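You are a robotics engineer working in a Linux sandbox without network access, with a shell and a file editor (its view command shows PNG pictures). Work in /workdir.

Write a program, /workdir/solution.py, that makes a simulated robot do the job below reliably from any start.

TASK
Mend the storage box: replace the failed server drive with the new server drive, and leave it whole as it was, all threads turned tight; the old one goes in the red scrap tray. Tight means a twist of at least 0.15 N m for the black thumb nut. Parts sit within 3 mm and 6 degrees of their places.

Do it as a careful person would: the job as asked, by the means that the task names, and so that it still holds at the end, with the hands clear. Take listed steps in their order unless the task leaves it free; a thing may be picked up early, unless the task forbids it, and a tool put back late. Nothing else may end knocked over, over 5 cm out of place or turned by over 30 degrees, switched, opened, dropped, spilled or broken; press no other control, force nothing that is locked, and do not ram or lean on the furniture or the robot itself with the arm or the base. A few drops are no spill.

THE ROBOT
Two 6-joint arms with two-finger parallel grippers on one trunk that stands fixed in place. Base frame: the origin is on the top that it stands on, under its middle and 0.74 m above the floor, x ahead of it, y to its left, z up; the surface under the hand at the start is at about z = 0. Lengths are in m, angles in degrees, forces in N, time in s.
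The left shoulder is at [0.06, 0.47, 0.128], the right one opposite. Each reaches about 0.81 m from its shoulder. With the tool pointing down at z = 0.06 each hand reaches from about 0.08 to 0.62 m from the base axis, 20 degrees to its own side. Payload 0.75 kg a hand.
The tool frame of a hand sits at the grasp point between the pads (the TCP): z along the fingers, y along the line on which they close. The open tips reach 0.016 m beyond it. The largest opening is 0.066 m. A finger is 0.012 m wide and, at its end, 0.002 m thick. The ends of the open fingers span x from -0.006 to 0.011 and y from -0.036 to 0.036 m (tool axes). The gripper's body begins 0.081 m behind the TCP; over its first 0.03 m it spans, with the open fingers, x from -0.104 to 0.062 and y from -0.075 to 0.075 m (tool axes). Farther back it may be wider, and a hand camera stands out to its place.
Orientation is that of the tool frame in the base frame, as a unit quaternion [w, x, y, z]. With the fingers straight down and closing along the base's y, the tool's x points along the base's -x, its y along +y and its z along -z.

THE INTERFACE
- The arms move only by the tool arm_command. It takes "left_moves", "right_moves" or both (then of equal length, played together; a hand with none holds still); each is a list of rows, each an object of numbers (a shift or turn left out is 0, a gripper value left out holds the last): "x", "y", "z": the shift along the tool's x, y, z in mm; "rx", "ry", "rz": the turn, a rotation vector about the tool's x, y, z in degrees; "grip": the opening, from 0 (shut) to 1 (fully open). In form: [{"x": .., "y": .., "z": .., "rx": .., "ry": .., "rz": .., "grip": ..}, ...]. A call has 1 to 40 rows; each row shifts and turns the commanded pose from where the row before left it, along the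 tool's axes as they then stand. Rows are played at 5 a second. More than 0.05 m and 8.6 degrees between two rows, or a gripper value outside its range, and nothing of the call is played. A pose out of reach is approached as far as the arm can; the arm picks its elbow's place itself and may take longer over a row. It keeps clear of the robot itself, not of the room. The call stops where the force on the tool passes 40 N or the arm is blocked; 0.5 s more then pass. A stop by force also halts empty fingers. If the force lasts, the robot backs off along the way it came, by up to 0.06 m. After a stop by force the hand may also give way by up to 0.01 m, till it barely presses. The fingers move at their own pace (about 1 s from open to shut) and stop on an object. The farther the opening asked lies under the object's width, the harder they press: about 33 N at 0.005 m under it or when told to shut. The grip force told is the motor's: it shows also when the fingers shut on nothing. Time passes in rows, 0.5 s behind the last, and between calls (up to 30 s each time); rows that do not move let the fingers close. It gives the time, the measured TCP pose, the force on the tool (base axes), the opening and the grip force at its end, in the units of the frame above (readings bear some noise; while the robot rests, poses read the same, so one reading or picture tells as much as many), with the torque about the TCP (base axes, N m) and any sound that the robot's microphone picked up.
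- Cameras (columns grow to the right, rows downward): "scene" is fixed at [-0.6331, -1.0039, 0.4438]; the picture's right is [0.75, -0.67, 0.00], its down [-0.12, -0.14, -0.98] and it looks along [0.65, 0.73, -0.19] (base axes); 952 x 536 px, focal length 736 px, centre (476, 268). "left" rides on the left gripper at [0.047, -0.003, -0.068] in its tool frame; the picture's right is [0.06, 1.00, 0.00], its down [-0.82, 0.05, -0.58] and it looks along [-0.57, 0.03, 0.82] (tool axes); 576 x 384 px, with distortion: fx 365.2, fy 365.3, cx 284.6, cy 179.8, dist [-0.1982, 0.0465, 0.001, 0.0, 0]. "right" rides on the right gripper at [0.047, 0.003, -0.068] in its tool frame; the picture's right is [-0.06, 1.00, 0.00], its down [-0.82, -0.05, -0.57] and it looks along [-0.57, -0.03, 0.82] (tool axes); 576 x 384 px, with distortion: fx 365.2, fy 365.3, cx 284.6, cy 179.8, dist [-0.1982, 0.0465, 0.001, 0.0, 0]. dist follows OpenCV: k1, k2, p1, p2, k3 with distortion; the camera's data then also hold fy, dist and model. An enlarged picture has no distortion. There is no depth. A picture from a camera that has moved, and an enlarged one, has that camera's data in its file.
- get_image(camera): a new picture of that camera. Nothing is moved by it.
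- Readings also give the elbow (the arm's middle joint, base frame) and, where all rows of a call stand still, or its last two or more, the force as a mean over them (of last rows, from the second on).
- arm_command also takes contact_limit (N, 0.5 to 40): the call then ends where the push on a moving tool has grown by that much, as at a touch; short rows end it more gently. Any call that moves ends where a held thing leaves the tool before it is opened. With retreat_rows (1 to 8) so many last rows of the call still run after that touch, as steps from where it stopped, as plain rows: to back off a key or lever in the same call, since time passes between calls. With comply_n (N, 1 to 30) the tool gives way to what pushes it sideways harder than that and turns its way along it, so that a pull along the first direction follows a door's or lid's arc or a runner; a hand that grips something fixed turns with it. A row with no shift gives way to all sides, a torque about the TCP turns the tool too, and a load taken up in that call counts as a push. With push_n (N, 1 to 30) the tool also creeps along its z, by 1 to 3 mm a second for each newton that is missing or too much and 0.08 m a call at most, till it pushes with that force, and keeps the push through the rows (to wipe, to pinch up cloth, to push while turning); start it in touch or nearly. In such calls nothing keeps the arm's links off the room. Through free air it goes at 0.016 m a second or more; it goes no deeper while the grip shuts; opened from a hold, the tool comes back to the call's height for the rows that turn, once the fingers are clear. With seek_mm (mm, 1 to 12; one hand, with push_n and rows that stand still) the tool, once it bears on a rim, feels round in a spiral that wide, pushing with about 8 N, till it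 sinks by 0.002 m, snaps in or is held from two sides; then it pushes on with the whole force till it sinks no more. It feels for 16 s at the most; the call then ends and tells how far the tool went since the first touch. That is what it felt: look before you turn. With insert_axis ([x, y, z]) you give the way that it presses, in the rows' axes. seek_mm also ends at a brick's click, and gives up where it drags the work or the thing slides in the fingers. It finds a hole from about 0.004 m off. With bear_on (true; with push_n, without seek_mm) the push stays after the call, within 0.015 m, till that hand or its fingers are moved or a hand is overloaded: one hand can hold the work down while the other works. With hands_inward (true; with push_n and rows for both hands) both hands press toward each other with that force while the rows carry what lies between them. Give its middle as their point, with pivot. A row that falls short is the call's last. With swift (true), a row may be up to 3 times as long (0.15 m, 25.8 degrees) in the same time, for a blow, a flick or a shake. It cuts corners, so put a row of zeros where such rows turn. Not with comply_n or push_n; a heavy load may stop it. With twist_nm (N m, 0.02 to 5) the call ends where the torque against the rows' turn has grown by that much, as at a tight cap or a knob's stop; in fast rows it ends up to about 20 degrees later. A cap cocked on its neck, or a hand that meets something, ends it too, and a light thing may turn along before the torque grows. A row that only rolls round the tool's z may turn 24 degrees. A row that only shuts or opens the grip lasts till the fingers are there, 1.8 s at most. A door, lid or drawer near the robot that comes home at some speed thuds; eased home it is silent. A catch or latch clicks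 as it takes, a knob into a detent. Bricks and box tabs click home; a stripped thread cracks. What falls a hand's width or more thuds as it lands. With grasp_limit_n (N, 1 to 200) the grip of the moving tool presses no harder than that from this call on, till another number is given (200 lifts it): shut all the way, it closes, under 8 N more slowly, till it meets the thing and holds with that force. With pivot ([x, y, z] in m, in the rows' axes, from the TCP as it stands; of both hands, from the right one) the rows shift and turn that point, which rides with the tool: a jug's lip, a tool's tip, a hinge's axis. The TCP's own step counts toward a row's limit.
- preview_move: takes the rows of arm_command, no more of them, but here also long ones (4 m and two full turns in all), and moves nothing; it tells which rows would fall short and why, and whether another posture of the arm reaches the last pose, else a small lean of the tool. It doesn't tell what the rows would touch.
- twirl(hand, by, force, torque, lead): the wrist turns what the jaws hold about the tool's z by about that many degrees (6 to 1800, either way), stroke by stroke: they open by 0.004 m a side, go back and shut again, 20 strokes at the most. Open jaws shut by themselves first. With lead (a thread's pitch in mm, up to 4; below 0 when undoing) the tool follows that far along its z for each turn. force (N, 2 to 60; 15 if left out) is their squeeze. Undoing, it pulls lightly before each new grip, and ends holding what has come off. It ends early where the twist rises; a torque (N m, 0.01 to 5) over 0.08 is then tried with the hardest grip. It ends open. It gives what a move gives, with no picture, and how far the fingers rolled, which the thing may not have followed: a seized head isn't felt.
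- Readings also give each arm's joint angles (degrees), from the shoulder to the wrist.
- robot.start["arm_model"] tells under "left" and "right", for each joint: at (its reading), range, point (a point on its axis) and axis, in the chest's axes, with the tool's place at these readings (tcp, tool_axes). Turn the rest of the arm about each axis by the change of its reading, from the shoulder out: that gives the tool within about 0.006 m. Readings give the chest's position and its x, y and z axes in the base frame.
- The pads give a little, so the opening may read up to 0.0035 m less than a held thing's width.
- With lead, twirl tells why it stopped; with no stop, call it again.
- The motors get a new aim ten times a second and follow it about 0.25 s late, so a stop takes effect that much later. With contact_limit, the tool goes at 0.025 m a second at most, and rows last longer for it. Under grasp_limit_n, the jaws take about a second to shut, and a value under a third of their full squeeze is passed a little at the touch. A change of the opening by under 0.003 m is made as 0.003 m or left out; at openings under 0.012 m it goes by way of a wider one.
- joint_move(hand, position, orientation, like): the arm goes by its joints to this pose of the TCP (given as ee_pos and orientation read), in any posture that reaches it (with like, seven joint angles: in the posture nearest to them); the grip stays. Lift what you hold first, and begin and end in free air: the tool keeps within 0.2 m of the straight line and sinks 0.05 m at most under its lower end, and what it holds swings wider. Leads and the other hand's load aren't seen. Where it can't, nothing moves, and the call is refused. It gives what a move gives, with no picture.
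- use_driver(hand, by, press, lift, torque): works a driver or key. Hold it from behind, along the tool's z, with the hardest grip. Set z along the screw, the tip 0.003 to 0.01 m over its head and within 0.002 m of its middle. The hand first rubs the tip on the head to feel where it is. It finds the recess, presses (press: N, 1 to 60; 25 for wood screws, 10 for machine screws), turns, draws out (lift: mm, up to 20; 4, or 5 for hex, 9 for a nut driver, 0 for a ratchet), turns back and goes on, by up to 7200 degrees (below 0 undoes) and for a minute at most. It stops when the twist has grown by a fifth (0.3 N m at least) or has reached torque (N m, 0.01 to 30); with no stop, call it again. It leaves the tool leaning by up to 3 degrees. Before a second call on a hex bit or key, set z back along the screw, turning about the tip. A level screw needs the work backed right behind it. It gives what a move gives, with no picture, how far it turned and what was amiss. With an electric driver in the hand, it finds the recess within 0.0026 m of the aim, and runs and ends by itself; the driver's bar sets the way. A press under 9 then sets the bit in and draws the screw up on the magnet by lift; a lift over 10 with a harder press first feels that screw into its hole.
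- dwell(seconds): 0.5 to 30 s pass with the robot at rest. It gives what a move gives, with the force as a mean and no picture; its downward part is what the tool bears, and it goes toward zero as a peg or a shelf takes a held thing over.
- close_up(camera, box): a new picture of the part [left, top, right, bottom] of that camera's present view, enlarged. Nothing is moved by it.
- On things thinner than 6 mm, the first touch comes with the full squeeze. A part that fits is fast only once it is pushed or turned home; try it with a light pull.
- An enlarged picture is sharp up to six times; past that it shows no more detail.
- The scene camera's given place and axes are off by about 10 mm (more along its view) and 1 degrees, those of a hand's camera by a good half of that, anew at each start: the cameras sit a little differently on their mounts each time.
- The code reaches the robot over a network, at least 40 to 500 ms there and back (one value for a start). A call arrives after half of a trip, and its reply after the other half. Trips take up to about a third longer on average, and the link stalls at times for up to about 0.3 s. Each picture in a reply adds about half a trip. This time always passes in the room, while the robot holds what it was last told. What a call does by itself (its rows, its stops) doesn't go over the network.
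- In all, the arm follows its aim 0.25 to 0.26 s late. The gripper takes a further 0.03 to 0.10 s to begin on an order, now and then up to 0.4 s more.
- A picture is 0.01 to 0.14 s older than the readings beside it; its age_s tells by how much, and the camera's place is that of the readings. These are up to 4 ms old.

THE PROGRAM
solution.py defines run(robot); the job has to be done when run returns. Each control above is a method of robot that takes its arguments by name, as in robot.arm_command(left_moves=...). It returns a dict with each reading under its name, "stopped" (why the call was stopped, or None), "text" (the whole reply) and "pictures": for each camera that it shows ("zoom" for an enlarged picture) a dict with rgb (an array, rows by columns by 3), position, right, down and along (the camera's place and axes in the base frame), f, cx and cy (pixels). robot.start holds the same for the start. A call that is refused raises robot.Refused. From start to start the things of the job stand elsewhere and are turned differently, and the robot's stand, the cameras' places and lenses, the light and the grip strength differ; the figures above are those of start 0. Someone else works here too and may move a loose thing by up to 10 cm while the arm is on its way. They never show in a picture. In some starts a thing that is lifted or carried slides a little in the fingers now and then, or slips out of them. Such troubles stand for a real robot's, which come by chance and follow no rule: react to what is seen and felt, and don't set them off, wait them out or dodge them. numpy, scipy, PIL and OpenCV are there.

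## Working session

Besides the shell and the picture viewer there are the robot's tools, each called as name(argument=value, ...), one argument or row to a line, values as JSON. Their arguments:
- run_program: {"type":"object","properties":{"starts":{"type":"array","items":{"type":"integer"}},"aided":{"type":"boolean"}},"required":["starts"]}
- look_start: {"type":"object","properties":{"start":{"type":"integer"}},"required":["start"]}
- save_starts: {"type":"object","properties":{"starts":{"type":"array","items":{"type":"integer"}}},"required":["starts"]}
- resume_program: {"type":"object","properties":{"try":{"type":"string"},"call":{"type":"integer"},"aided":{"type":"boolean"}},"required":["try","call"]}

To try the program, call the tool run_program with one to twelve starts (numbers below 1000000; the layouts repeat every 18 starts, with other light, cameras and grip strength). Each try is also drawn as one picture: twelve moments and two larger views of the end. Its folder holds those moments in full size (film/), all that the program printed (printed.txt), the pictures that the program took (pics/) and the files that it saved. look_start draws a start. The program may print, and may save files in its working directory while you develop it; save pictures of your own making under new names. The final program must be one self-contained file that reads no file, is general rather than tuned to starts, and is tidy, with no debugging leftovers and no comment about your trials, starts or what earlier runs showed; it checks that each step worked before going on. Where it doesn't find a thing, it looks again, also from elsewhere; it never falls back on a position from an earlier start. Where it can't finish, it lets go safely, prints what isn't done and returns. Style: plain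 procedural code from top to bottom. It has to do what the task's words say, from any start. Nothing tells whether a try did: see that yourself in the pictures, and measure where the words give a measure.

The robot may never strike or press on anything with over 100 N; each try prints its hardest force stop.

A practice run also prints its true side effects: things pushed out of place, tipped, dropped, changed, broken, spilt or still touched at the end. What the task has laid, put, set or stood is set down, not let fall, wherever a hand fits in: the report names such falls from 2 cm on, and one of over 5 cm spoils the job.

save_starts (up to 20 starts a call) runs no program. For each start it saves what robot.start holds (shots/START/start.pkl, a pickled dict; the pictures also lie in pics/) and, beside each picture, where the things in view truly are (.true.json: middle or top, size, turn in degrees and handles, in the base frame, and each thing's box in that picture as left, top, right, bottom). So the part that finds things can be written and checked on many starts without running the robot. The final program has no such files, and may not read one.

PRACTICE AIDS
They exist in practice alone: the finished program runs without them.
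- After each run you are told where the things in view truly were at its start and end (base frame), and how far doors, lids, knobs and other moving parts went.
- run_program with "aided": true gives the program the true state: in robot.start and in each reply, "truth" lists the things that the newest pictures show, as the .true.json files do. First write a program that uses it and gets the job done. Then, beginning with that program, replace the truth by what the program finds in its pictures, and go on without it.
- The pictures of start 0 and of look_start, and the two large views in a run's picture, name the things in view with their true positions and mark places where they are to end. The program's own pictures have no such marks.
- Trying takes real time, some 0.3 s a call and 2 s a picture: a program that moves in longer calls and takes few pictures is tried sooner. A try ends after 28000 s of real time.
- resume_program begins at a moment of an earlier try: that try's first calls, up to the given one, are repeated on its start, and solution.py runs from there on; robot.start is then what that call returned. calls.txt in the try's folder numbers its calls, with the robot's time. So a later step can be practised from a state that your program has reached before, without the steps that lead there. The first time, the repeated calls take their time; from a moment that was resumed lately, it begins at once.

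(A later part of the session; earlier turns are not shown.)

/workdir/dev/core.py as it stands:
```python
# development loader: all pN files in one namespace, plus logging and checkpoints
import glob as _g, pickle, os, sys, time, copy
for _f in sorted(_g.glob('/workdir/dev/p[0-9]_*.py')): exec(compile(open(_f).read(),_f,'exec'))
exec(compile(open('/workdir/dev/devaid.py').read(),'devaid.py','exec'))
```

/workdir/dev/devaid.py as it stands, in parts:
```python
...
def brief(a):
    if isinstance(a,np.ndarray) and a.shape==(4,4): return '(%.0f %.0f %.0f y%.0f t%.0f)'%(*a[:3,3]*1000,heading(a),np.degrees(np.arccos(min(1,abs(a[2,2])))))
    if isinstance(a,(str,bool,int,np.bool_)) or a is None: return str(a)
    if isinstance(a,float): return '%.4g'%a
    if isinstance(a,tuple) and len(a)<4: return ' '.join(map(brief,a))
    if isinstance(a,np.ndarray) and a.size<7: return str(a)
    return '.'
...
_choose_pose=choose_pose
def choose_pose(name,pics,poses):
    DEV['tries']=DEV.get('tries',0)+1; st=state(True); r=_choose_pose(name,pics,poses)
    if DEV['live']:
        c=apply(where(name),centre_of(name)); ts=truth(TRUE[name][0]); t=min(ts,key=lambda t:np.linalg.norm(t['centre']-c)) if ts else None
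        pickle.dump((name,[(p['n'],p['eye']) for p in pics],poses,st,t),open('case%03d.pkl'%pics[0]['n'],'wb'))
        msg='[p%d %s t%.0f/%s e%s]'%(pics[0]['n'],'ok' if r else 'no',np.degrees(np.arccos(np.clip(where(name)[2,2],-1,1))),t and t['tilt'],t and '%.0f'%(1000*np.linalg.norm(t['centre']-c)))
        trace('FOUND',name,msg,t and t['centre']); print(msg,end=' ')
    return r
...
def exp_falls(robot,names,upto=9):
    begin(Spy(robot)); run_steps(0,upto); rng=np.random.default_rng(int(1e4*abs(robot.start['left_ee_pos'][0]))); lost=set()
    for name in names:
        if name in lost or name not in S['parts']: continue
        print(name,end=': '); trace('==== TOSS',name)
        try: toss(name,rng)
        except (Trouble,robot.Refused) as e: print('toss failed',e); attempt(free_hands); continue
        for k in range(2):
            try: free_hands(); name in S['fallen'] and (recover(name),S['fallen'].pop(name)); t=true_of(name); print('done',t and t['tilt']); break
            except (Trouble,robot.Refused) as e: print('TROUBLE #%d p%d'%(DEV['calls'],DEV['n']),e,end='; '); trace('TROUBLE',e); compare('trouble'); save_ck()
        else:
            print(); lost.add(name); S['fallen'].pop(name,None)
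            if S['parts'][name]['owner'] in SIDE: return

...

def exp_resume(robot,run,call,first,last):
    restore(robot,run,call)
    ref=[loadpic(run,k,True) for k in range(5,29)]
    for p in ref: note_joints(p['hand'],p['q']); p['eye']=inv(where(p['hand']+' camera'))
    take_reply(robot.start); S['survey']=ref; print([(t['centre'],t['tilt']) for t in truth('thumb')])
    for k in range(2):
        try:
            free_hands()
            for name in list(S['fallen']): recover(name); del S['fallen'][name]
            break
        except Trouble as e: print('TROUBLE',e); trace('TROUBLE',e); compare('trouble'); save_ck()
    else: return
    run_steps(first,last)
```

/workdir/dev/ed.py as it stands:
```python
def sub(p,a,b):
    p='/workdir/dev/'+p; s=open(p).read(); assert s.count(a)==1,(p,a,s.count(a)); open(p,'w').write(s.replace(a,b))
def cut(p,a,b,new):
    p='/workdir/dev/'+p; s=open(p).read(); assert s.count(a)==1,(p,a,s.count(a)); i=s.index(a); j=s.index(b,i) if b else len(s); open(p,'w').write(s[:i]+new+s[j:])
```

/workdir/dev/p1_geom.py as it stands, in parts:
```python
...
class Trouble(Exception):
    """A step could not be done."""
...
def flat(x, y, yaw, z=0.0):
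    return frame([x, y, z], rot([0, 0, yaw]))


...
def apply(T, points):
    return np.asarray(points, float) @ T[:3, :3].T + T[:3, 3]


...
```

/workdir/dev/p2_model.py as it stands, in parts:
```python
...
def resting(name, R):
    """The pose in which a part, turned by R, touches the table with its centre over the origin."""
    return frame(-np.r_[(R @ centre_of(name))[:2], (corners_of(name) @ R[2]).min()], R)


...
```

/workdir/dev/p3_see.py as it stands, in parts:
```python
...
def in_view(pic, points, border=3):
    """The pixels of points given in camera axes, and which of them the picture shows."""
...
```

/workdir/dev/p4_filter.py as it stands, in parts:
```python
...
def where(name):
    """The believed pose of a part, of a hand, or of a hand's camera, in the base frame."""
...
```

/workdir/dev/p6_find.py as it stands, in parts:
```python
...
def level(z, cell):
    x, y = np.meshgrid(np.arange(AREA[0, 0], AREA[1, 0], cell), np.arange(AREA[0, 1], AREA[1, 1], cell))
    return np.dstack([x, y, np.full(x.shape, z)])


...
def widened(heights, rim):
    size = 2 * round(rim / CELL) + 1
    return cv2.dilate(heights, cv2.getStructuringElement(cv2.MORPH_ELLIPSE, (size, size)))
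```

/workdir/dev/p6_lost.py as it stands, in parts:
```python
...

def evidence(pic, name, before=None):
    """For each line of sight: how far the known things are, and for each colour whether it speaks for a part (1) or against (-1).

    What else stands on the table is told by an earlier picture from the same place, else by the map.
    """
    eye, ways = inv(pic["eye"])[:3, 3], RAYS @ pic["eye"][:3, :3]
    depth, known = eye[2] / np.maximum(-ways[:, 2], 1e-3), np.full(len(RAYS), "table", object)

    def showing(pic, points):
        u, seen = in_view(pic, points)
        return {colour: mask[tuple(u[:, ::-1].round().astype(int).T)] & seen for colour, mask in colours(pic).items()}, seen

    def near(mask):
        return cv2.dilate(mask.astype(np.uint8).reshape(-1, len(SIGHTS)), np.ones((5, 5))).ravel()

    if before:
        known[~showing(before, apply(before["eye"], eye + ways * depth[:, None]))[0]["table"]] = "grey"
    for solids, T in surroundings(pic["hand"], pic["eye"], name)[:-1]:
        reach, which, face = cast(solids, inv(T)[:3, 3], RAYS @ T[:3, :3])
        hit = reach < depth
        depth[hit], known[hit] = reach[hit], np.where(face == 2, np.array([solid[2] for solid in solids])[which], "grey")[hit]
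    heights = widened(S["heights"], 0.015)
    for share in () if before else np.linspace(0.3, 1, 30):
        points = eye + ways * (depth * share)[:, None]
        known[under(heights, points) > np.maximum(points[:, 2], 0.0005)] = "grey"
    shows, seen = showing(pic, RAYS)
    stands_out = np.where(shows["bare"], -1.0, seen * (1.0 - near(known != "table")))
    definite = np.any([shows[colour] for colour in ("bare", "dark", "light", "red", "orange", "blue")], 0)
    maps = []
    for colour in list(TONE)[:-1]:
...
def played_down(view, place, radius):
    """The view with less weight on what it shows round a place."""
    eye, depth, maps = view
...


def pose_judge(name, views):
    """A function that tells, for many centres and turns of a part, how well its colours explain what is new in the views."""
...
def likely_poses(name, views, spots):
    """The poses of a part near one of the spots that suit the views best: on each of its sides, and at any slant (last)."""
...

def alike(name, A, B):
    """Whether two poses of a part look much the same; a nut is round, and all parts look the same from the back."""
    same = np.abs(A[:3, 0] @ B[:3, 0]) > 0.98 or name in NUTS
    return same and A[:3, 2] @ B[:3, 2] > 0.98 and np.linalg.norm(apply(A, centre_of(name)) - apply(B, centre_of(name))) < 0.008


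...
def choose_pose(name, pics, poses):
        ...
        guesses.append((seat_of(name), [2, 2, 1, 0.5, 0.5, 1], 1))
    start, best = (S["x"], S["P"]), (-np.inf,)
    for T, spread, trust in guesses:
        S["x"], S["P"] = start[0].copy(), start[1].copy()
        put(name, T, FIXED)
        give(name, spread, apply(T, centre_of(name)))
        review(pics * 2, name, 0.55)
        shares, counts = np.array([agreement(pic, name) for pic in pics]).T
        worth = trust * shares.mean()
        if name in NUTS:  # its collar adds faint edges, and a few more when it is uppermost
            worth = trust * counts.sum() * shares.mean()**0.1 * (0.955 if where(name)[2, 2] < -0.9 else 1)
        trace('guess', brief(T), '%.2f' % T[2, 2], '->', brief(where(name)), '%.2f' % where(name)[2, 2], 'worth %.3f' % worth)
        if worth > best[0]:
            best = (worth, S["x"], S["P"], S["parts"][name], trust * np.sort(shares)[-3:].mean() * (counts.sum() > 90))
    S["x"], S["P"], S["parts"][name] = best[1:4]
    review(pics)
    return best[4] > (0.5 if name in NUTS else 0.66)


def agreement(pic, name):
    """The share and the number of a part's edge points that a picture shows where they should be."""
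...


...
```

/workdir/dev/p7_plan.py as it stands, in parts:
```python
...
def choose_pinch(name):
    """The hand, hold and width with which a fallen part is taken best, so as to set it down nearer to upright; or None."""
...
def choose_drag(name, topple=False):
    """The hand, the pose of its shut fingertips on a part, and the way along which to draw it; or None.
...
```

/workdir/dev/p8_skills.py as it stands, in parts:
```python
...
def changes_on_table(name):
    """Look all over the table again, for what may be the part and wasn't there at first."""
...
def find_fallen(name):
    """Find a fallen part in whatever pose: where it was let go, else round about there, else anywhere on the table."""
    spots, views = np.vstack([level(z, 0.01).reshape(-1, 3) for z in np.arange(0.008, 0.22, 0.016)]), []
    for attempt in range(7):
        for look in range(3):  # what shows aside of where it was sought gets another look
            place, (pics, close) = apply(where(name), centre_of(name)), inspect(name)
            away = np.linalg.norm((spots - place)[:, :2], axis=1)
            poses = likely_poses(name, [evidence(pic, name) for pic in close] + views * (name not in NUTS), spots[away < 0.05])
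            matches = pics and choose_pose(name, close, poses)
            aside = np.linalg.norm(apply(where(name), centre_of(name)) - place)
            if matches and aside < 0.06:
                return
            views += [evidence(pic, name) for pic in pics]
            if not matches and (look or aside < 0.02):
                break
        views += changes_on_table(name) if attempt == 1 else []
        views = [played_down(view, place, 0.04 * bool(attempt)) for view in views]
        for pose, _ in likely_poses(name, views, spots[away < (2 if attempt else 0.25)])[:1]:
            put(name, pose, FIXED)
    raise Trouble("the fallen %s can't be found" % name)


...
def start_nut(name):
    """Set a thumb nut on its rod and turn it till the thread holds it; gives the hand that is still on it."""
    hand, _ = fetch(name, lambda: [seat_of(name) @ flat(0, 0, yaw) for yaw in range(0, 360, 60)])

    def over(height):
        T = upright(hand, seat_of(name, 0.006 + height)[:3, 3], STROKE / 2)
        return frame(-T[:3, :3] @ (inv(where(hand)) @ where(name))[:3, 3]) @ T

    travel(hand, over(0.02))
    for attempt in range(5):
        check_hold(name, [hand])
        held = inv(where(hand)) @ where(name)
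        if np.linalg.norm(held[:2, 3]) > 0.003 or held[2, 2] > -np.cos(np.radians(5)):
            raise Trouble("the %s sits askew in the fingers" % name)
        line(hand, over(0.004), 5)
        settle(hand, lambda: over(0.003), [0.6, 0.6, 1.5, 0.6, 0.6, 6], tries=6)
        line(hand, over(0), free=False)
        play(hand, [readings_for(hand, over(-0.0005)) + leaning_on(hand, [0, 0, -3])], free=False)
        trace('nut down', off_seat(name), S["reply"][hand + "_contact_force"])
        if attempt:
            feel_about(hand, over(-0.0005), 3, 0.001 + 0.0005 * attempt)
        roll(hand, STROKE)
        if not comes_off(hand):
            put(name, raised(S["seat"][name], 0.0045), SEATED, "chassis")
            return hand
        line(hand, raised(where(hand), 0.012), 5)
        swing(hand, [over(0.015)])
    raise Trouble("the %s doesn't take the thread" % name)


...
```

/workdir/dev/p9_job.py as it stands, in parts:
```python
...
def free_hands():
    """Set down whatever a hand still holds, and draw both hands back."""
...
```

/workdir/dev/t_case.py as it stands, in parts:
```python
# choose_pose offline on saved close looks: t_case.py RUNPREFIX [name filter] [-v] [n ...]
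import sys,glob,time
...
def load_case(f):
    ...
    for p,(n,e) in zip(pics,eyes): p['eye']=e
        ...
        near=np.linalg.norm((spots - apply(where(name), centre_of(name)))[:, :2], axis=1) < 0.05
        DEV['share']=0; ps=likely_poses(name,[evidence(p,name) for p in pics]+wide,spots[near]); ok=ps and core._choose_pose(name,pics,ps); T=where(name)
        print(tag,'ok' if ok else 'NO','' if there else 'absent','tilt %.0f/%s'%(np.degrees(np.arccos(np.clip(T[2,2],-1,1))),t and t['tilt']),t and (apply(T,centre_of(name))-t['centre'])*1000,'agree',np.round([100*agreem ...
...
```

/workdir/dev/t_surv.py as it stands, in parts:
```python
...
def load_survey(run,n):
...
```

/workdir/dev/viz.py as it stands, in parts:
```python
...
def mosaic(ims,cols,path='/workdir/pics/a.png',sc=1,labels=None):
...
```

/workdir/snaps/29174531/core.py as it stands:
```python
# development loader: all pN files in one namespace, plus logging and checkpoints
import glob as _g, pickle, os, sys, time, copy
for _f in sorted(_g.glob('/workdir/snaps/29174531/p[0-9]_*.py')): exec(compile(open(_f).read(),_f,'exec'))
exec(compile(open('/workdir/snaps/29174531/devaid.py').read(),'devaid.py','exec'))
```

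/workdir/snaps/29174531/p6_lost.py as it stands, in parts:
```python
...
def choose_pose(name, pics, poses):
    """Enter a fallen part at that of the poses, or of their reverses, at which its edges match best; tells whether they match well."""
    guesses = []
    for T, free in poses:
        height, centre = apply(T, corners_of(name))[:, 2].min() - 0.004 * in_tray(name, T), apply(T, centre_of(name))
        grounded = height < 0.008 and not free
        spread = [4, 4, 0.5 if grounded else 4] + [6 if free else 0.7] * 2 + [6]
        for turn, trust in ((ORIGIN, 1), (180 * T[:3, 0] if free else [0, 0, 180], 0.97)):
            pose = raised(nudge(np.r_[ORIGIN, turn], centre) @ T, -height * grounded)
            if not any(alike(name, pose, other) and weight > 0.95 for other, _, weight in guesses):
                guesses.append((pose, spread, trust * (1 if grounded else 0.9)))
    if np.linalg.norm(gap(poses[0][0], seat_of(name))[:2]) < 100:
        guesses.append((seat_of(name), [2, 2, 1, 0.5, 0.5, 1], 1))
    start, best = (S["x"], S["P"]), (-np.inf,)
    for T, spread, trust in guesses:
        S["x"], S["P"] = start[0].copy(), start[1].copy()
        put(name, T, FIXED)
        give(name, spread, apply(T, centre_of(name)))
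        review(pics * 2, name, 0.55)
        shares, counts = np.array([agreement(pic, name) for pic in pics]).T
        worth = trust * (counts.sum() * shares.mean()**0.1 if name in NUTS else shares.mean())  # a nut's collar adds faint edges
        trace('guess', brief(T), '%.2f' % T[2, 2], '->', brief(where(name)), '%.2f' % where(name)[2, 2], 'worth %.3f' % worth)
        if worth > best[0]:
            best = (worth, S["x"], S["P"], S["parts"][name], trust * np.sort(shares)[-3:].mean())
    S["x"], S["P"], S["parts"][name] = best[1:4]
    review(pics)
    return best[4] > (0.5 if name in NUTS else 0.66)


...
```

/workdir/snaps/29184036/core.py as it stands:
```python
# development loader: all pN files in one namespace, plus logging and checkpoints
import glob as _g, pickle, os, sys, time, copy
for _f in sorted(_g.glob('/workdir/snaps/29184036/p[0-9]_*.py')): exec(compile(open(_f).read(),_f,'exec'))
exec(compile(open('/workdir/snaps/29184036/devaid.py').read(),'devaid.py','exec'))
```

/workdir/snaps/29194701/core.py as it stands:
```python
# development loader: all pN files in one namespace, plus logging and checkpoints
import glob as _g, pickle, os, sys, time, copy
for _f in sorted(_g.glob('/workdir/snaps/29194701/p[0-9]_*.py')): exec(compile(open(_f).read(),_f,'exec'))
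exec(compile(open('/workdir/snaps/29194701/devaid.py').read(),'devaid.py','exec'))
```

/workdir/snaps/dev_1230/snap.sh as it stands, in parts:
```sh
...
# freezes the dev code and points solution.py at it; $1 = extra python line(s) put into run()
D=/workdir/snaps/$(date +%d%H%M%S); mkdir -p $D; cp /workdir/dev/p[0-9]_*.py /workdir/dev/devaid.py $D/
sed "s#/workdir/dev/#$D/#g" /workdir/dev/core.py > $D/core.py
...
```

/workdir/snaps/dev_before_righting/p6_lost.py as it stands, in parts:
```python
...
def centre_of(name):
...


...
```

View /workdir/pics/a.png

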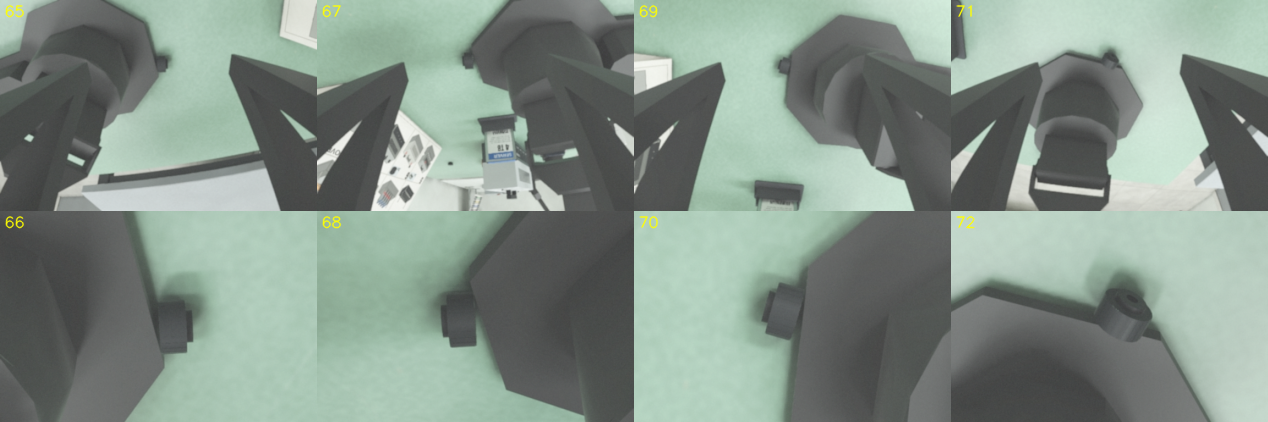

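```bash
cd /workdir/dev; export OMP_NUM_THREADS=1 OPENBLAS_NUM_THREADS=1; python3 - <<'E'
from ed import sub
sub('p6_lost.py','def evidence(pic, name, before=None):','def evidence(pic, name, before=None, rim=0.015):')
sub('p6_lost.py','''else by the map.
''','''else by the map with a rim round it.
''')
sub('p6_lost.py','heights = widened(S["heights"], 0.015)','heights = widened(S["heights"], rim)')
E
cat > x3.py <<'E'
from t_case import *
core.trace=lambda *a: a[0] in('guess','likely') and print('   ',*a)
for n in (66,130):
  for rim in (0.005,0):
    name,pics,t=load_case('/workdir/runs/064_start126/case%03d.pkl'%n)
    spots=np.vstack([level(z, 0.01).reshape(-1, 3) for z in np.arange(0.008, 0.22, 0.016)])
    near=np.linalg.norm((spots - apply(where(name), centre_of(name)))[:, :2], axis=1) < 0.05
    ps=likely_poses(name,[evidence(p,name,rim=rim) for p in pics],spots[near]); ok=core._choose_pose(name,pics,ps); T=where(name)
    print(n,rim,ok,brief(T),(apply(T,centre_of(name))-t['centre'])*1000,[np.round(agreement(p,name),2) for p in pics])
i,j=np.round((np.array([0.172,-0.491])-AREA[0])/CELL).astype(int); print((S['heights'][j-6:j+7,i-8:i+6]*1000).astype(int))
core.choose_pinch(name); print(choose_pinch(name)); print(choose_drag(name))
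E
python3 x3.py 2>&1 | sed 's/np.float64//g' | cut -c1-170
```

```text
    likely [(41, (0.2), True), (39, (-0.8), False), (39, (0.0), False), (37, (0.0), False), (36, (-1.0), False), (35, (1.0), False)]
    guess (185 -495 9 y81 t78) 0.21 -> (186 -493 12 y78 t89) -0.01 worth 165.049
    guess (173 -488 12 y81 t78) -0.21 -> (173 -488 12 y81 t78) -0.21 worth 26.548
    guess (181 -492 19 y-99 t34) -0.83 -> (181 -492 19 y-99 t34) -0.83 worth 39.832
    guess (173 -490 19 y81 t34) -0.83 -> (173 -490 19 y81 t34) -0.83 worth 42.277
    guess (188 -494 12 y-104 t90) 0.00 -> (186 -493 12 y-101 t90) -0.00 worth 189.060
    guess (173 -490 12 y76 t90) 0.00 -> (173 -490 12 y76 t90) 0.00 worth 77.300
    guess (185 -497 12 y-129 t90) 0.00 -> (186 -493 12 y158 t90) -0.00 worth 189.064
    guess (174 -487 12 y51 t90) 0.00 -> (174 -487 12 y51 t90) 0.00 worth 35.613
    guess (176 -493 15 y135 t0) -1.00 -> (176 -493 15 y135 t0) -1.00 worth 60.081
    guess (177 -490 0 y42 t0) 1.00 -> (177 -490 0 y42 t0) 1.00 worth 55.161
    guess (175 -481 6 y130 t63) 0.46 -> (175 -481 6 y130 t63) 0.46 worth 5.824
    guess (169 -493 13 y130 t63) -0.46 -> (169 -493 13 y130 t63) -0.46 worth 10.304
66 0.005 True (186 -493 12 y158 t90) [ 6.6899 -0.8412  0.9678] [array([ 0.49, 35.09]), array([ 0.62, 66.23]), array([ 0.59, 42.71]), array([ 0.52, 54.69])]
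    likely [(92, (0.0), False), (91, (0.0), False), (90, (0.8), True), (84, (-1.0), False), (84, (-0.8), False), (83, (1.0), False)]
    guess (187 -493 12 y-98 t90) 0.00 -> (186 -493 12 y170 t90) -0.00 worth 189.194
    guess (172 -491 12 y82 t90) 0.00 -> (172 -491 12 y82 t90) 0.00 worth 77.381
    guess (181 -488 2 y80 t37) 0.80 -> (181 -488 2 y80 t37) 0.80 worth 35.076
    guess (172 -492 14 y80 t37) -0.80 -> (172 -492 14 y80 t37) -0.80 worth 32.261
    guess (177 -492 15 y-16 t0) -1.00 -> (177 -492 15 y-16 t0) -1.00 worth 53.879
    guess (178 -495 19 y-146 t34) -0.83 -> (178 -495 19 y-146 t34) -0.83 worth 40.263
    guess (174 -488 19 y34 t34) -0.83 -> (174 -488 19 y34 t34) -0.83 worth 48.314
    guess (176 -492 0 y-14 t0) 1.00 -> (176 -492 0 y-14 t0) 1.00 worth 67.598
    guess (175 -481 6 y130 t63) 0.46 -> (175 -481 6 y130 t63) 0.46 worth 5.824
    guess (169 -493 13 y130 t63) -0.46 -> (169 -493 13 y130 t63) -0.46 worth 10.304
66 0 True (186 -493 12 y170 t90) [ 6.8128 -0.6978  0.9633] [array([ 0.48, 35.05]), array([ 0.62, 66.83]), array([ 0.6 , 43.71]), array([ 0.52, 53.88])]
    likely [(69, (0.0), False), (69, (0.2), True), (64, (0.0), False), (63, (-0.8), False), (61, (-1.0), False), (60, (1.0), False)]
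    guess (188 -492 12 y-92 t90) 0.00 -> (187 -493 12 y170 t90) -0.00 worth 205.987
    guess (173 -491 12 y88 t90) 0.00 -> (173 -491 12 y88 t90) 0.00 worth 51.381
    guess (185 -496 9 y78 t80) 0.18 -> (187 -493 12 y78 t89) -0.01 worth 164.428
    guess (173 -488 11 y78 t80) -0.18 -> (173 -488 11 y78 t80) -0.18 worth 33.885
    guess (187 -487 12 y-72 t90) 0.00 -> (187 -487 12 y-72 t90) 0.00 worth 43.932
    guess (173 -492 12 y108 t90) 0.00 -> (173 -492 12 y108 t90) 0.00 worth 34.276
    guess (181 -492 19 y-104 t34) -0.83 -> (181 -492 19 y-104 t34) -0.83 worth 34.585
    guess (173 -490 19 y76 t34) -0.83 -> (173 -490 19 y76 t34) -0.83 worth 42.562
    guess (177 -491 15 y143 t0) -1.00 -> (177 -491 15 y143 t0) -1.00 worth 45.409
    guess (177 -491 0 y-36 t0) 1.00 -> (177 -491 0 y-36 t0) 1.00 worth 61.607
    guess (179 -480 12 y177 t81) -0.16 -> (179 -480 12 y177 t81) -0.16 worth 22.507
    guess (172 -493 9 y177 t81) 0.16 -> (172 -493 9 y177 t81) 0.16 worth 21.108
130 0.005 True (187 -493 12 y170 t90) [ 7.6044 -0.2714  0.7913] [array([ 0.51, 49.81]), array([ 0.65, 66.12]), array([ 0.57, 52.26]), array([ 0.47, 50.08])]
    likely [(101, (0.0), False), (101, (0.0), True), (98, (0.0), False), (92, (-0.8), False), (82, (1.0), False), (81, (-1.0), False)]
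    guess (187 -494 12 y-106 t90) 0.00 -> (187 -493 12 y-100 t90) -0.00 worth 204.121
    guess (172 -490 12 y74 t90) 0.00 -> (172 -490 12 y74 t90) 0.00 worth 82.515
    guess (181 -493 19 y-105 t34) -0.83 -> (181 -493 19 y-105 t34) -0.83 worth 39.486
    guess (173 -490 19 y75 t34) -0.83 -> (173 -490 19 y75 t34) -0.83 worth 40.206
    guess (177 -492 0 y156 t0) 1.00 -> (177 -492 0 y156 t0) 1.00 worth 50.730
    guess (177 -491 15 y63 t0) -1.00 -> (177 -491 15 y63 t0) -1.00 worth 46.610
    guess (179 -480 12 y177 t81) -0.16 -> (179 -480 12 y177 t81) -0.16 worth 22.507
    guess (172 -493 9 y177 t81) 0.16 -> (172 -493 9 y177 t81) 0.16 worth 21.108
130 0 True (187 -493 12 y-100 t90) [ 7.5895 -0.3911  0.7909] [array([ 0.51, 48.74]), array([ 0.67, 67.69]), array([ 0.58, 52.51]), array([ 0.46, 48.45])]
[[20 20 20 20 20 20 20  0  0  0  0  0  0  0]
 [20 20 20 20 20 20 20 20  0  0  0  0  0  0]
 [20 20 20 20 20 20 20 20  0  0  0  0  0  0]
 [20 20 20 20 20 20 20 20  0  0  0  0  0  0]
 [20 20 20 20 20 20 20 20  0  0  0  0  0  0]
 [20 20 20 20 20 20 20 20  0  0  0  0  0  0]
 [20 20 20 20 20 20 20 20  0  0  0  0  0  0]
 [20 20 20 20 20 20 20 20  0  0  0  0  0  0]
 [20 20 20 20 20 20 20 20  0  0  0  0  0  0]
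 [20 20 20 20 20 20 20 20  0  0  0  0  0  0]
 [20 20 20 20 20 20 20 20  0  0  0  0  0  0]
 [20 20 20 20 20 20 20 20  0  0  0  0  0  0]
 [20 20 20 20 20 20 20 20  0  0  0  0  0  0]]
('right', array([[ 0.    , -1.    , -0.    ,  0.    ],
       [ 0.454 ,  0.    , -0.891 ,  0.008 ],
       [ 0.891 ,  0.    ,  0.454 ,  0.0002],
       [ 0.    ,  0.    ,  0.    ,  1.    ]]), 0.022)
('right', array([[-0.9659,  0.    , -0.2588,  0.1818],
       [-0.    ,  1.    ,  0.    , -0.4918],
       [ 0.2588,  0.    , -0.9659,  0.0384],
       [ 0.    ,  0.    ,  0.    ,  1.    ]]), array([0.06, 0.  , 0.  ]))
```

```bash
cd /workdir/dev; export OMP_NUM_THREADS=1 OPENBLAS_NUM_THREADS=1; python3 - <<'E'
from ed import sub
sub('p8_skills.py','''            poses = likely_poses(name, [evidence(pic, name) for pic in close] + views * (name not in NUTS), spots[away < 0.05])
''','''            near = [evidence(pic, name, rim=rim) for pic in close for rim in (0.015, 0.005)]
            poses = likely_poses(name, near + views * (name not in NUTS), spots[away < 0.05])
''')
sub('t_case.py',"[evidence(p,name) for p in pics]+wide","[evidence(p,name,rim=r) for p in pics for r in (0.015,0.005)]+wide")
E
cd ..; dev/snap.sh "exp_resume(robot,'063_start126',243,3,4)"; cd dev; (timeout 560 python3 t_case.py '0[56][0126]' nut > /tmp/a.txt 2>&1 &); timeout 560 python3 t_case.py '06[34]' nut 2>&1 | cut -c1-120; sleep 100; awk '{split($6,a,"/"); d=a[1]-a[2]; if ($4!="ok" || d>20 || d<-20) print}' /tmp/a.txt | cut -c1-120; wc -l /tmp/a.txt
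```

```text
/workdir/snaps/29200915
064_126:066 right nut ok  tilt 90/90 [ 7.0588 -0.391   0.8961] agree [49 63 60 53] 11s
064_126:130 right nut ok  tilt 90/90 [ 7.5651 -0.2602  0.7979] agree [52 67 59 46] 9s
056_57:076 left nut ok  tilt 0/180 [ 3.82    5.6729 -0.7911] agree [80 81 84 85] 10s
10 /tmp/a.txt
```

resume_program(
  try="063_start126",
  call=243,
  aided=true,
)

```text
start 126: the program ran to its end; ended at 1363 s after 321 calls; force stops 0; side effects: none; picture: runs/065_start126/film.png
truly, at the start (base frame, m): storage box chassis middle [0.154, 0.017, 0.079], turned -76.0 degrees; storage box hood middle [0.154, 0.017, 0.125], turned -76.0 degrees; new server drive middle [0.158, -0.245, 0.054], turned -90.0 degrees; black thumb nut middle [0.132, 0.105, 0.158], turned -76.0 degrees; black thumb nut middle [0.176, -0.07, 0.158], turned -76.0 degrees; red scrap tray middle [0.193, 0.245, 0.018], turned -90.0 degrees; leaflet middle [0.457, -0.28, 0.133], turned -93.0 degrees
truly, at the end (base frame, m): storage box chassis middle [0.154, 0.017, 0.079], turned -76.0 degrees; storage box hood middle [0.154, 0.018, 0.125], turned -76.0 degrees; new server drive middle [0.158, -0.245, 0.054], turned -90.0 degrees; black thumb nut middle [0.172, -0.491, 0.011], turned 80.0 degrees; scrap tray top [0.193, 0.245, 0.004], turned -90.0 degrees; red scrap tray middle [0.193, 0.245, 0.018], turned -90.0 degrees
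[([0.172, -0.491, 0.011], 90)]
[p2 no t119/90 e232] [p10 no t119/90 e232] [p18 no t119/90 e232] [p50 no t49/90 e436] [p58 no t180/0 e347] [p66 no t119/90 e880] [p74 no t34/90 e1226] [p82 no t130/0 e364] TROUBLE the fallen right nut can't be found
[p90 no t76/90 e1] [p98 no t0/90 e5] [p130 no t175/90 e649] [p138 no t69/0 e343] [p146 no t81/90 e559] [p154 no t179/90 e577] [p162 no t3/90 e450] TROUBLE the fallen right nut can't be found
```

```bash
cd /workdir; pgrep -fa t_case; wc -l /tmp/a.txt; awk '{split($6,a,"/"); d=a[1]-a[2]; if ($4!="ok" || d>20 || d<-20) print}' /tmp/a.txt | cut -c1-120; awk '/p82 no/{f=1} /p98 no/{f=0} f' runs/065_start126/trace.txt | grep -E "guess|likely|travel|FOUND" | sed 's/np.float64//g' | cut -c1-130; grep -E "likely|FOUND" runs/065_start126/trace.txt | sed 's/np.float64//g' | cut -c1-110 | head -24
```

```text
52 /tmp/a.txt
056_57:076 left nut ok  tilt 0/180 [ 3.82    5.6729 -0.7911] agree [80 81 84 85] 10s
056_94:139 left nut ok  tilt 0/180 [ 7.2544  2.951  -0.6028] agree [89 81 77 85] 10s
061_124:180 right nut ok  tilt 180/0 [0.4088 2.2201 3.2783] agree [51 63 61 65] 16s
062_136:120 right nut NO  tilt 110/0 [4.9164 4.4161 3.1591] agree [24 18 30 24] 6s
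062_136:168 right nut NO  tilt 90/0 [-35.576  -49.0094   3.9   ] agree [26  2  1  2] 7s
   FOUND right nut [p82 no t130/0 e364] [0.424, 0.179, 0.008]
   likely [(33, (-0.2), True), (25, (-0.8), False), (21, (0.0), False), (21, (0.0), False), (17, (-1.0), False), (16, (1.0), False
  = travel left (260 460 320 y177 t0) -> None [-0.6 -0.3 -1.3] F[-0.5 -0.2 -0.5] w65.6 #414
   = travel right (215 -573 200 y-60 t5) -> None [3.1 1.  0.2] F[ 2.3 -0.8  1.4] w66.0 #415
   = travel right (90 -621 156 y-120 t25) -> None [-0.8  0.2 -0. ] F[0.1 0.8 0.2] w66.0 #418
   = travel right (247 -430 200 y40 t5) -> None [ 0.  -0.1 -0.1] F[ 2.5 -0.1  1. ] w66.0 #422
   = travel right (148 -336 156 y100 t25) -> None [ 1.6 -1.4  0.7] F[ 0.9 -0.5  0.2] w66.0 #425
   likely [(0, (1.0), False), (0, (0.0), False), (0, (-0.8), False), (0, (-1.0), False), (0, (0.0), False), (0, (-0.6), True)]
   guess (174 -499 13 y175 t76) -0.24 -> (174 -499 13 y175 t76) -0.24 worth 5.010
   guess (170 -485 10 y175 t76) 0.24 -> (170 -485 10 y175 t76) 0.24 worth 11.883
   FOUND right nut [p90 no t76/90 e1] [0.172, -0.491, 0.011]
   likely [(0, (1.0), False), (0, (0.0), False), (0, (-0.8), False), (0, (-1.0), False), (0, (0.0), False), (0, (0.9), True)]
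   = travel right (150 -343 158 y100 t25) -> None [-1.8 -0.6 -0.5] F[-0.1  1.  -0.5] w66.0 #428
   = travel right (196 -648 158 y-80 t25) -> None [0.6 0.2 0.5] F[-0.9  1.7  0.9] w66.0 #434
   = travel right (249 -437 202 y40 t5) -> None [-1.  -0.8 -2.1] F[0.5 0.8 0. ] w66.0 #438
   = travel right (165 -519 223 y-100 t15) -> None [-0.  -0.2 -0.6] F[ 0.3  0.8 -0.4] w66.0 #442
   likely [(43, (0.1), True), (40, (0.0), False), (40, (0.0), False), (38, (-0.8), False), (36, (-1.0), False), (36, (1.0), False)
   guess (184 -485 10 y131 t86) 0.07 -> (184 -485 10 y131 t86) 0.07 worth 28.259
   guess (172 -495 11 y131 t86) -0.07 -> (172 -495 11 y131 t86) -0.07 worth 30.339
   guess (186 -488 12 y-67 t90) 0.00 -> (186 -488 12 y-67 t90) 0.00 worth 31.567
   guess (172 -494 12 y113 t90) 0.00 -> (172 -494 12 y113 t90) 0.00 worth 35.248
   guess (181 -489 19 y-68 t34) -0.83 -> (181 -489 19 y-68 t34) -0.83 worth 45.036
   guess (173 -492 19 y112 t34) -0.83 -> (173 -492 19 y112 t34) -0.83 worth 39.091
   guess (175 -490 15 y147 t0) -1.00 -> (175 -490 15 y147 t0) -1.00 worth 25.529
   guess (176 -492 0 y147 t0) 1.00 -> (176 -492 0 y147 t0) 1.00 worth 51.028
   guess (170 -485 10 y175 t76) 0.24 -> (170 -485 10 y175 t76) 0.24 worth 5.328
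   guess (174 -499 13 y175 t76) -0.24 -> (174 -499 13 y175 t76) -0.24 worth 7.918
   likely [(8, (-0.5), True), (-89, (-1.0), False), (-97, (-0.8), False), (-98, (0.0), False), (-101, (1.0), F
   FOUND right nut [p2 no t119/90 e232] [0.172, -0.491, 0.011]
   likely [(-37, (0.5), True), (-82, (-0.8), False), (-99, (0.0), False), (-102, (0.0), False), (-111, (1.0), 
   FOUND right nut [p10 no t119/90 e232] [0.172, -0.491, 0.011]
   likely [(0, (1.0), False), (0, (0.0), False), (0, (-0.8), False), (0, (-1.0), False), (0, (0.0), False), (0
   likely [(-33, (0.3), True), (-82, (-0.8), False), (-97, (0.0), False), (-99, (0.0), False), (-104, (1.0), F
   FOUND right nut [p18 no t119/90 e232] [0.172, -0.491, 0.011]
   likely [(41, (0.7), True), (41, (-0.8), False), (36, (0.0), False), (36, (0.0), False), (33, (-1.0), False)
   likely [(0, (1.0), False), (0, (0.0), False), (0, (-0.8), False), (0, (-1.0), False), (0, (0.0), False), (0
   FOUND right nut [p50 no t49/90 e436] [0.172, -0.491, 0.011]
   likely [(30, (-1.0), False), (24, (0.0), True), (24, (0.0), False), (23, (-0.8), False), (23, (0.0), False)
   likely [(0, (1.0), False), (0, (0.0), False), (0, (-0.8), False), (0, (-1.0), False), (0, (0.0), False), (0
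   FOUND right nut [p58 no t180/0 e347] [0.424, 0.179, 0.008]
   likely [(30, (-0.5), True), (28, (1.0), False), (28, (-0.8), False), (26, (0.0), False), (24, (-1.0), False
   likely [(0, (1.0), False), (0, (0.0), False), (0, (-0.8), False), (0, (-1.0), False), (0, (0.0), False), (0
   FOUND right nut [p66 no t119/90 e880] [0.172, -0.491, 0.011]
   likely [(30, (-0.8), False), (26, (0.6), True), (25, (0.0), False), (24, (0.0), False), (21, (-1.0), False)
   likely [(0, (1.0), False), (0, (0.0), False), (0, (-0.8), False), (0, (-1.0), False), (0, (0.0), False), (0
   FOUND right nut [p74 no t34/90 e1226] [0.172, -0.491, 0.011]
   likely [(17, (0.6), True), (17, (0.0), False), (16, (0.0), False), (12, (1.0), False), (11, (-0.8), False),
   likely [(0, (1.0), False), (0, (0.0), False), (0, (-0.8), False), (0, (-1.0), False), (0, (0.0), False), (0
   FOUND right nut [p82 no t130/0 e364] [0.424, 0.179, 0.008]
   likely [(33, (-0.2), True), (25, (-0.8), False), (21, (0.0), False), (21, (0.0), False), (17, (-1.0), False
   likely [(0, (1.0), False), (0, (0.0), False), (0, (-0.8), False), (0, (-1.0), False), (0, (0.0), False), (0
```

```bash
cd /workdir/dev; export OMP_NUM_THREADS=1 OPENBLAS_NUM_THREADS=1; python3 - <<'E'
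from ed import sub
sub('p6_lost.py','''        worth = trust * shares.mean()
        if name in NUTS:  # its collar adds faint edges, and a few more when it is uppermost
            worth = trust * counts.sum() * shares.mean()**0.1 * (0.955 if where(name)[2, 2] < -0.9 else 1)
''','''        worth = trust * (counts.sum() * shares.mean()**0.1 if name in NUTS else shares.mean())  # a nut's collar adds faint edges
''')
sub('p6_lost.py','''def alike(name, A, B):''','''def resting_poses(name):
    """All the ways in which a nut can lie on the table where it is thought to be."""
    x, y, _ = apply(where(name), centre_of(name))
    lies = [(0, 0), (180, 0)] + [(90, yaw) for yaw in range(0, 180, 20)]
    return [(flat(x, y, yaw) @ resting(name, rot([tilt, 0, 0])), False) for tilt, yaw in lies]


def alike(name, A, B):''')
sub('p8_skills.py','''            matches = pics and choose_pose(name, close, poses)
''','''            matches = pics and (choose_pose(name, close, poses) or name in NUTS and choose_pose(name, close, resting_poses(name)))
''')
sub('p8_skills.py','for attempt in range(7):\n        for look','for attempt in range(11):\n        for look')
sub('p8_skills.py','''    raise Trouble("the %s doesn't take the thread" % name)''','''    S["fallen"][name] = GRIP[name]["width"]  # to be looked over: it may be upside down
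    raise Trouble("the %s doesn't take the thread" % name)''')
sub('devaid.py','def exp_resume(robot,run,call,first,last):','def exp_resume(robot,run,call,first,last,at=None):')
sub('devaid.py',"""    for k in range(2):
        try:
            free_hands()
            for name in list""","""    if at: put(at[0],flat(*at[1:]),FIXED)
    for k in range(2):
        try:
            free_hands()
            for name in list""")
E
cat > x3.py <<'E'
from t_case import *
core.trace=lambda *a: 0
for run,n in (('064',66),('064',130),('065',90),('065',98),('062',120)):
    name,pics,t=load_case('/workdir/runs/%s_start%d/case%03d.pkl'%(run,136 if run=='062' else 126,n)); t0=time.time()
    ok=core._choose_pose(name,pics,resting_poses(name)); T=where(name)
    print(run,n,ok,brief(T),(apply(T,centre_of(name))-t['centre'])*1000,np.round([agreement(p,name) for p in pics],2).T.tolist(),'%.0fs'%(time.time()-t0))
E
python3 x3.py 2>&1 | cut -c1-170; cd ..; dev/snap.sh "exp_resume(robot,'063_start126',243,3,4,('right nut',0.176,-0.489,0))"
```

```text
064 66 True (186 -493 12 y-100 t90) [ 6.8423 -0.4345  0.925 ] [[0.48, 0.62, 0.59, 0.53], [34.4, 66.59, 42.67, 54.91]] 14s
064 130 True (187 -492 12 y-100 t90) [7.3836 0.0442 0.8466] [[0.51, 0.68, 0.59, 0.47], [48.92, 72.55, 53.94, 48.5]] 14s
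065 90 True (187 -493 12 y-100 t90) [ 7.2775 -0.907   0.9067] [[0.48, 0.56, 0.54, 0.59], [48.14, 52.54, 54.59, 54.65]] 13s
065 98 True (185 -492 12 y-99 t90) [5.7408 0.1269 0.9161] [[0.59, 0.51, 0.52, 0.47], [54.95, 48.87, 52.45, 50.26]] 14s
062 120 False (328 -52 0 y0 t0) [44.3927 -0.5265 -0.5   ] [[0.0, 0.0, 0.0, 0.0], [0.0, 0.0, 0.0, 0.0]] 12s
/workdir/snaps/29202832
```

resume_program(
  try="063_start126",
  call=243,
  aided=true,
)

```text
start 126: the program ran to its end; ended at 741 s after 93 calls; force stops 0; side effects: none; picture: runs/066_start126/film.png
truly, at the start (base frame, m): storage box chassis middle [0.154, 0.017, 0.079], turned -76.0 degrees; storage box hood middle [0.154, 0.017, 0.125], turned -76.0 degrees; new server drive middle [0.158, -0.245, 0.054], turned -90.0 degrees; black thumb nut middle [0.132, 0.105, 0.158], turned -76.0 degrees; black thumb nut middle [0.176, -0.07, 0.158], turned -76.0 degrees; red scrap tray middle [0.193, 0.245, 0.018], turned -90.0 degrees; leaflet middle [0.457, -0.28, 0.133], turned -93.0 degrees
truly, at the end (base frame, m): storage box chassis middle [0.154, 0.017, 0.079], turned -76.0 degrees; storage box hood middle [0.154, 0.018, 0.125], turned -76.0 degrees; new server drive middle [0.158, -0.245, 0.054], turned -90.0 degrees; black thumb nut middle [0.304, -0.661, 0.008], turned 24.0 degrees; red scrap tray middle [0.193, 0.245, 0.018], turned -90.0 degrees; leaflet middle [0.457, -0.28, 0.133], turned -93.0 degrees
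[([0.172, -0.491, 0.011], 90)]
[p2 ok t90/90 e8] [p17 ok t90/90 e8] [p30 ok t0/0 e8]
```

```bash
cd /workdir/dev; export OMP_NUM_THREADS=1 OPENBLAS_NUM_THREADS=1; cat > x4.py <<'E'
import sys
from t_surv import *
core.trace=lambda *a:0
run,n=sys.argv[1].split(':'); name,pics,t,k=load_survey(run,int(n)); views=[evidence(p,name,b) for p,b in zip(pics,S['survey'])]
spots=np.vstack([level(z, 0.01).reshape(-1, 3) for z in np.arange(0.008, 0.22, 0.016)]); ims=[]
for a in range(6):
    ps=likely_poses(name,views,spots)
    if not ps: break
    T=ps[0][0]; c=apply(T,centre_of(name)); w=pose_judge(name,views)(c[None],Rotation.from_matrix(T[None,:3,:3]))[0]
    per=np.array([pose_judge(name,[v])(c[None],Rotation.from_matrix(T[None,:3,:3]))[0] for v in views])
    print(a,c*1000,'worth %.0f'%w,'err %.0f'%(1000*np.linalg.norm(c-t['centre'])),np.round(per[np.abs(per)>0.5]).astype(int))
    for j in np.argsort(-per)[:3]:
        for p in (pics[j],S['survey'][j]):
            u=in_view(p,apply(p['eye'],c[None]))[0][0]; im=cv2.getRectSubPix((255*(p['rgb']/255.)**0.7).astype(np.uint8),(80,80),tuple(map(float,u))); im=cv2.resize(im,(160,160)); cv2.circle(im,(80,80),24,(255,0,0)); ims.append(im)
    views=[played_down(v,c,0.04) for v in views]
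mosaic(ims,6,sc=1,labels=['']*len(ims))
E
python3 x4.py 063_start126:119
```

```text
0 [ 175.0198 -485.3441    9.5054] worth 76 err 7 [-2 -2 -2 -2 -2 -2  2 -2 -2 14 -2 -2 16 -2 -2 12 -2 -2 -2 13 12 -2 -2 -2]
1 [ 82.5647 140.2819  10.5472] worth 28 err 638 [11 23 -5]
2 [ 58.5371 378.0841  88.1   ] worth 25 err 880 [18  7]
3 [ 540.3272 -216.2443   42.2507] worth -1 err 461 [ 25  22 -15 -13  -9 -11]
4 [147.3525 388.7298  35.2051] worth 17 err 880 [12  9 -4]
5 [-52.1217  37.878   14.0792] worth 12 err 574 [13]
```

```bash
cd /workdir/dev; python3 - <<'E'
from ed import sub
sub('p8_skills.py','''    spots, views = np.vstack([level(z, 0.01).reshape(-1, 3) for z in np.arange(0.008, 0.22, 0.016)]), []
''','''    spots, views, changes = np.vstack([level(z, 0.01).reshape(-1, 3) for z in np.arange(0.008, 0.22, 0.016)]), [], []
''')
sub('p8_skills.py','near + views * (name not in NUTS)','near + (views + changes) * (name not in NUTS)')
sub('p8_skills.py','''        views += changes_on_table(name) if attempt == 1 else []
        views = [played_down(view, place, 0.04 * bool(attempt)) for view in views]
        for pose, _ in likely_poses(name, views, spots[away < (2 if attempt else 0.25)])[:1]:
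''','''        changes += changes_on_table(name) if attempt == 1 else []
        views, changes = ([played_down(view, place, 0.04 * bool(attempt)) for view in group] for group in (views, changes))
        for pose, _ in likely_poses(name, changes + views * (attempt % 2 == 0), spots[away < (2 if attempt else 0.25)])[:1]:
''')
E
sed -n '/^def find_fallen/,/^def watch/p' p8_skills.py; cd ..; dev/snap.sh "exp_resume(robot,'063_start126',243,3,4)"
```

```text
def find_fallen(name):
    """Find a fallen part in whatever pose: where it was let go, else round about there, else anywhere on the table."""
    spots, views, changes = np.vstack([level(z, 0.01).reshape(-1, 3) for z in np.arange(0.008, 0.22, 0.016)]), [], []
    for attempt in range(11):
        for look in range(3):  # what shows aside of where it was sought gets another look
            place, (pics, close) = apply(where(name), centre_of(name)), inspect(name)
            away = np.linalg.norm((spots - place)[:, :2], axis=1)
            near = [evidence(pic, name, rim=rim) for pic in close for rim in (0.015, 0.005)]
            poses = likely_poses(name, near + (views + changes) * (name not in NUTS), spots[away < 0.05])
            matches = pics and (choose_pose(name, close, poses) or name in NUTS and choose_pose(name, close, resting_poses(name)))
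            aside = np.linalg.norm(apply(where(name), centre_of(name)) - place)
            if matches and aside < 0.06:
                return
            views += [evidence(pic, name) for pic in pics]
            if not matches and (look or aside < 0.02):
                break
        changes += changes_on_table(name) if attempt == 1 else []
        views, changes = ([played_down(view, place, 0.04 * bool(attempt)) for view in group] for group in (views, changes))
        for pose, _ in likely_poses(name, changes + views * (attempt % 2 == 0), spots[away < (2 if attempt else 0.25)])[:1]:
            put(name, pose, FIXED)
    raise Trouble("the fallen %s can't be found" % name)


def watch(hand, name, axis):
/workdir/snaps/29203640
```

resume_program(
  try="063_start126",
  call=243,
  aided=true,
)

```text
start 126: the program ran to its end; ended at 1230 s after 255 calls; force stops 0; side effects: none; picture: runs/067_start126/film.png
truly, at the start (base frame, m): storage box chassis middle [0.154, 0.017, 0.079], turned -76.0 degrees; storage box hood middle [0.154, 0.017, 0.125], turned -76.0 degrees; new server drive middle [0.158, -0.245, 0.054], turned -90.0 degrees; black thumb nut middle [0.132, 0.105, 0.158], turned -76.0 degrees; black thumb nut middle [0.176, -0.07, 0.158], turned -76.0 degrees; red scrap tray middle [0.193, 0.245, 0.018], turned -90.0 degrees; leaflet middle [0.457, -0.28, 0.133], turned -93.0 degrees
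truly, at the end (base frame, m): storage box chassis middle [0.154, 0.017, 0.079], turned -76.0 degrees; storage box hood middle [0.154, 0.018, 0.125], turned -76.0 degrees; new server drive middle [0.158, -0.245, 0.054], turned -90.0 degrees; black thumb nut middle [0.172, -0.491, 0.011], turned 80.0 degrees; leaflet middle [0.457, -0.28, 0.133], turned -93.0 degrees; red scrap tray middle [0.193, 0.245, 0.018], turned -90.0 degrees
[([0.172, -0.491, 0.011], 90)]
[p2 no t0/90 e207] [p2 no t0/90 e207] [p10 no t77/90 e244] [p10 no t0/90 e244] [p42 no t180/90 e635] [p42 no t0/90 e635] [p50 no t34/90 e885] [p50 no t90/90 e882] [p58 no t90/90 e882] [p58 no t90/90 e882] [p66 no t173/90 e1265] [p66 no t173/90 e1265] [p74 no t75/90 e485] [p74 no t90/90 e483] [p82 no t90/90 e483] [p82 no t90/90 e483] [p90 no t17/90 e799] [p90 no t17/90 e799] [p98 no t90/0 e347] [p98 no t0/0 e342] [p106 no t0/90 e484] [p106 no t0/90 e484] [p114 no t86/90 e5] [p114 ok t90/90 e7] TROUBLE the fingers didn't close on the right nut
[p125 ok t90/90 e7] TROUBLE the right arm falls short
```

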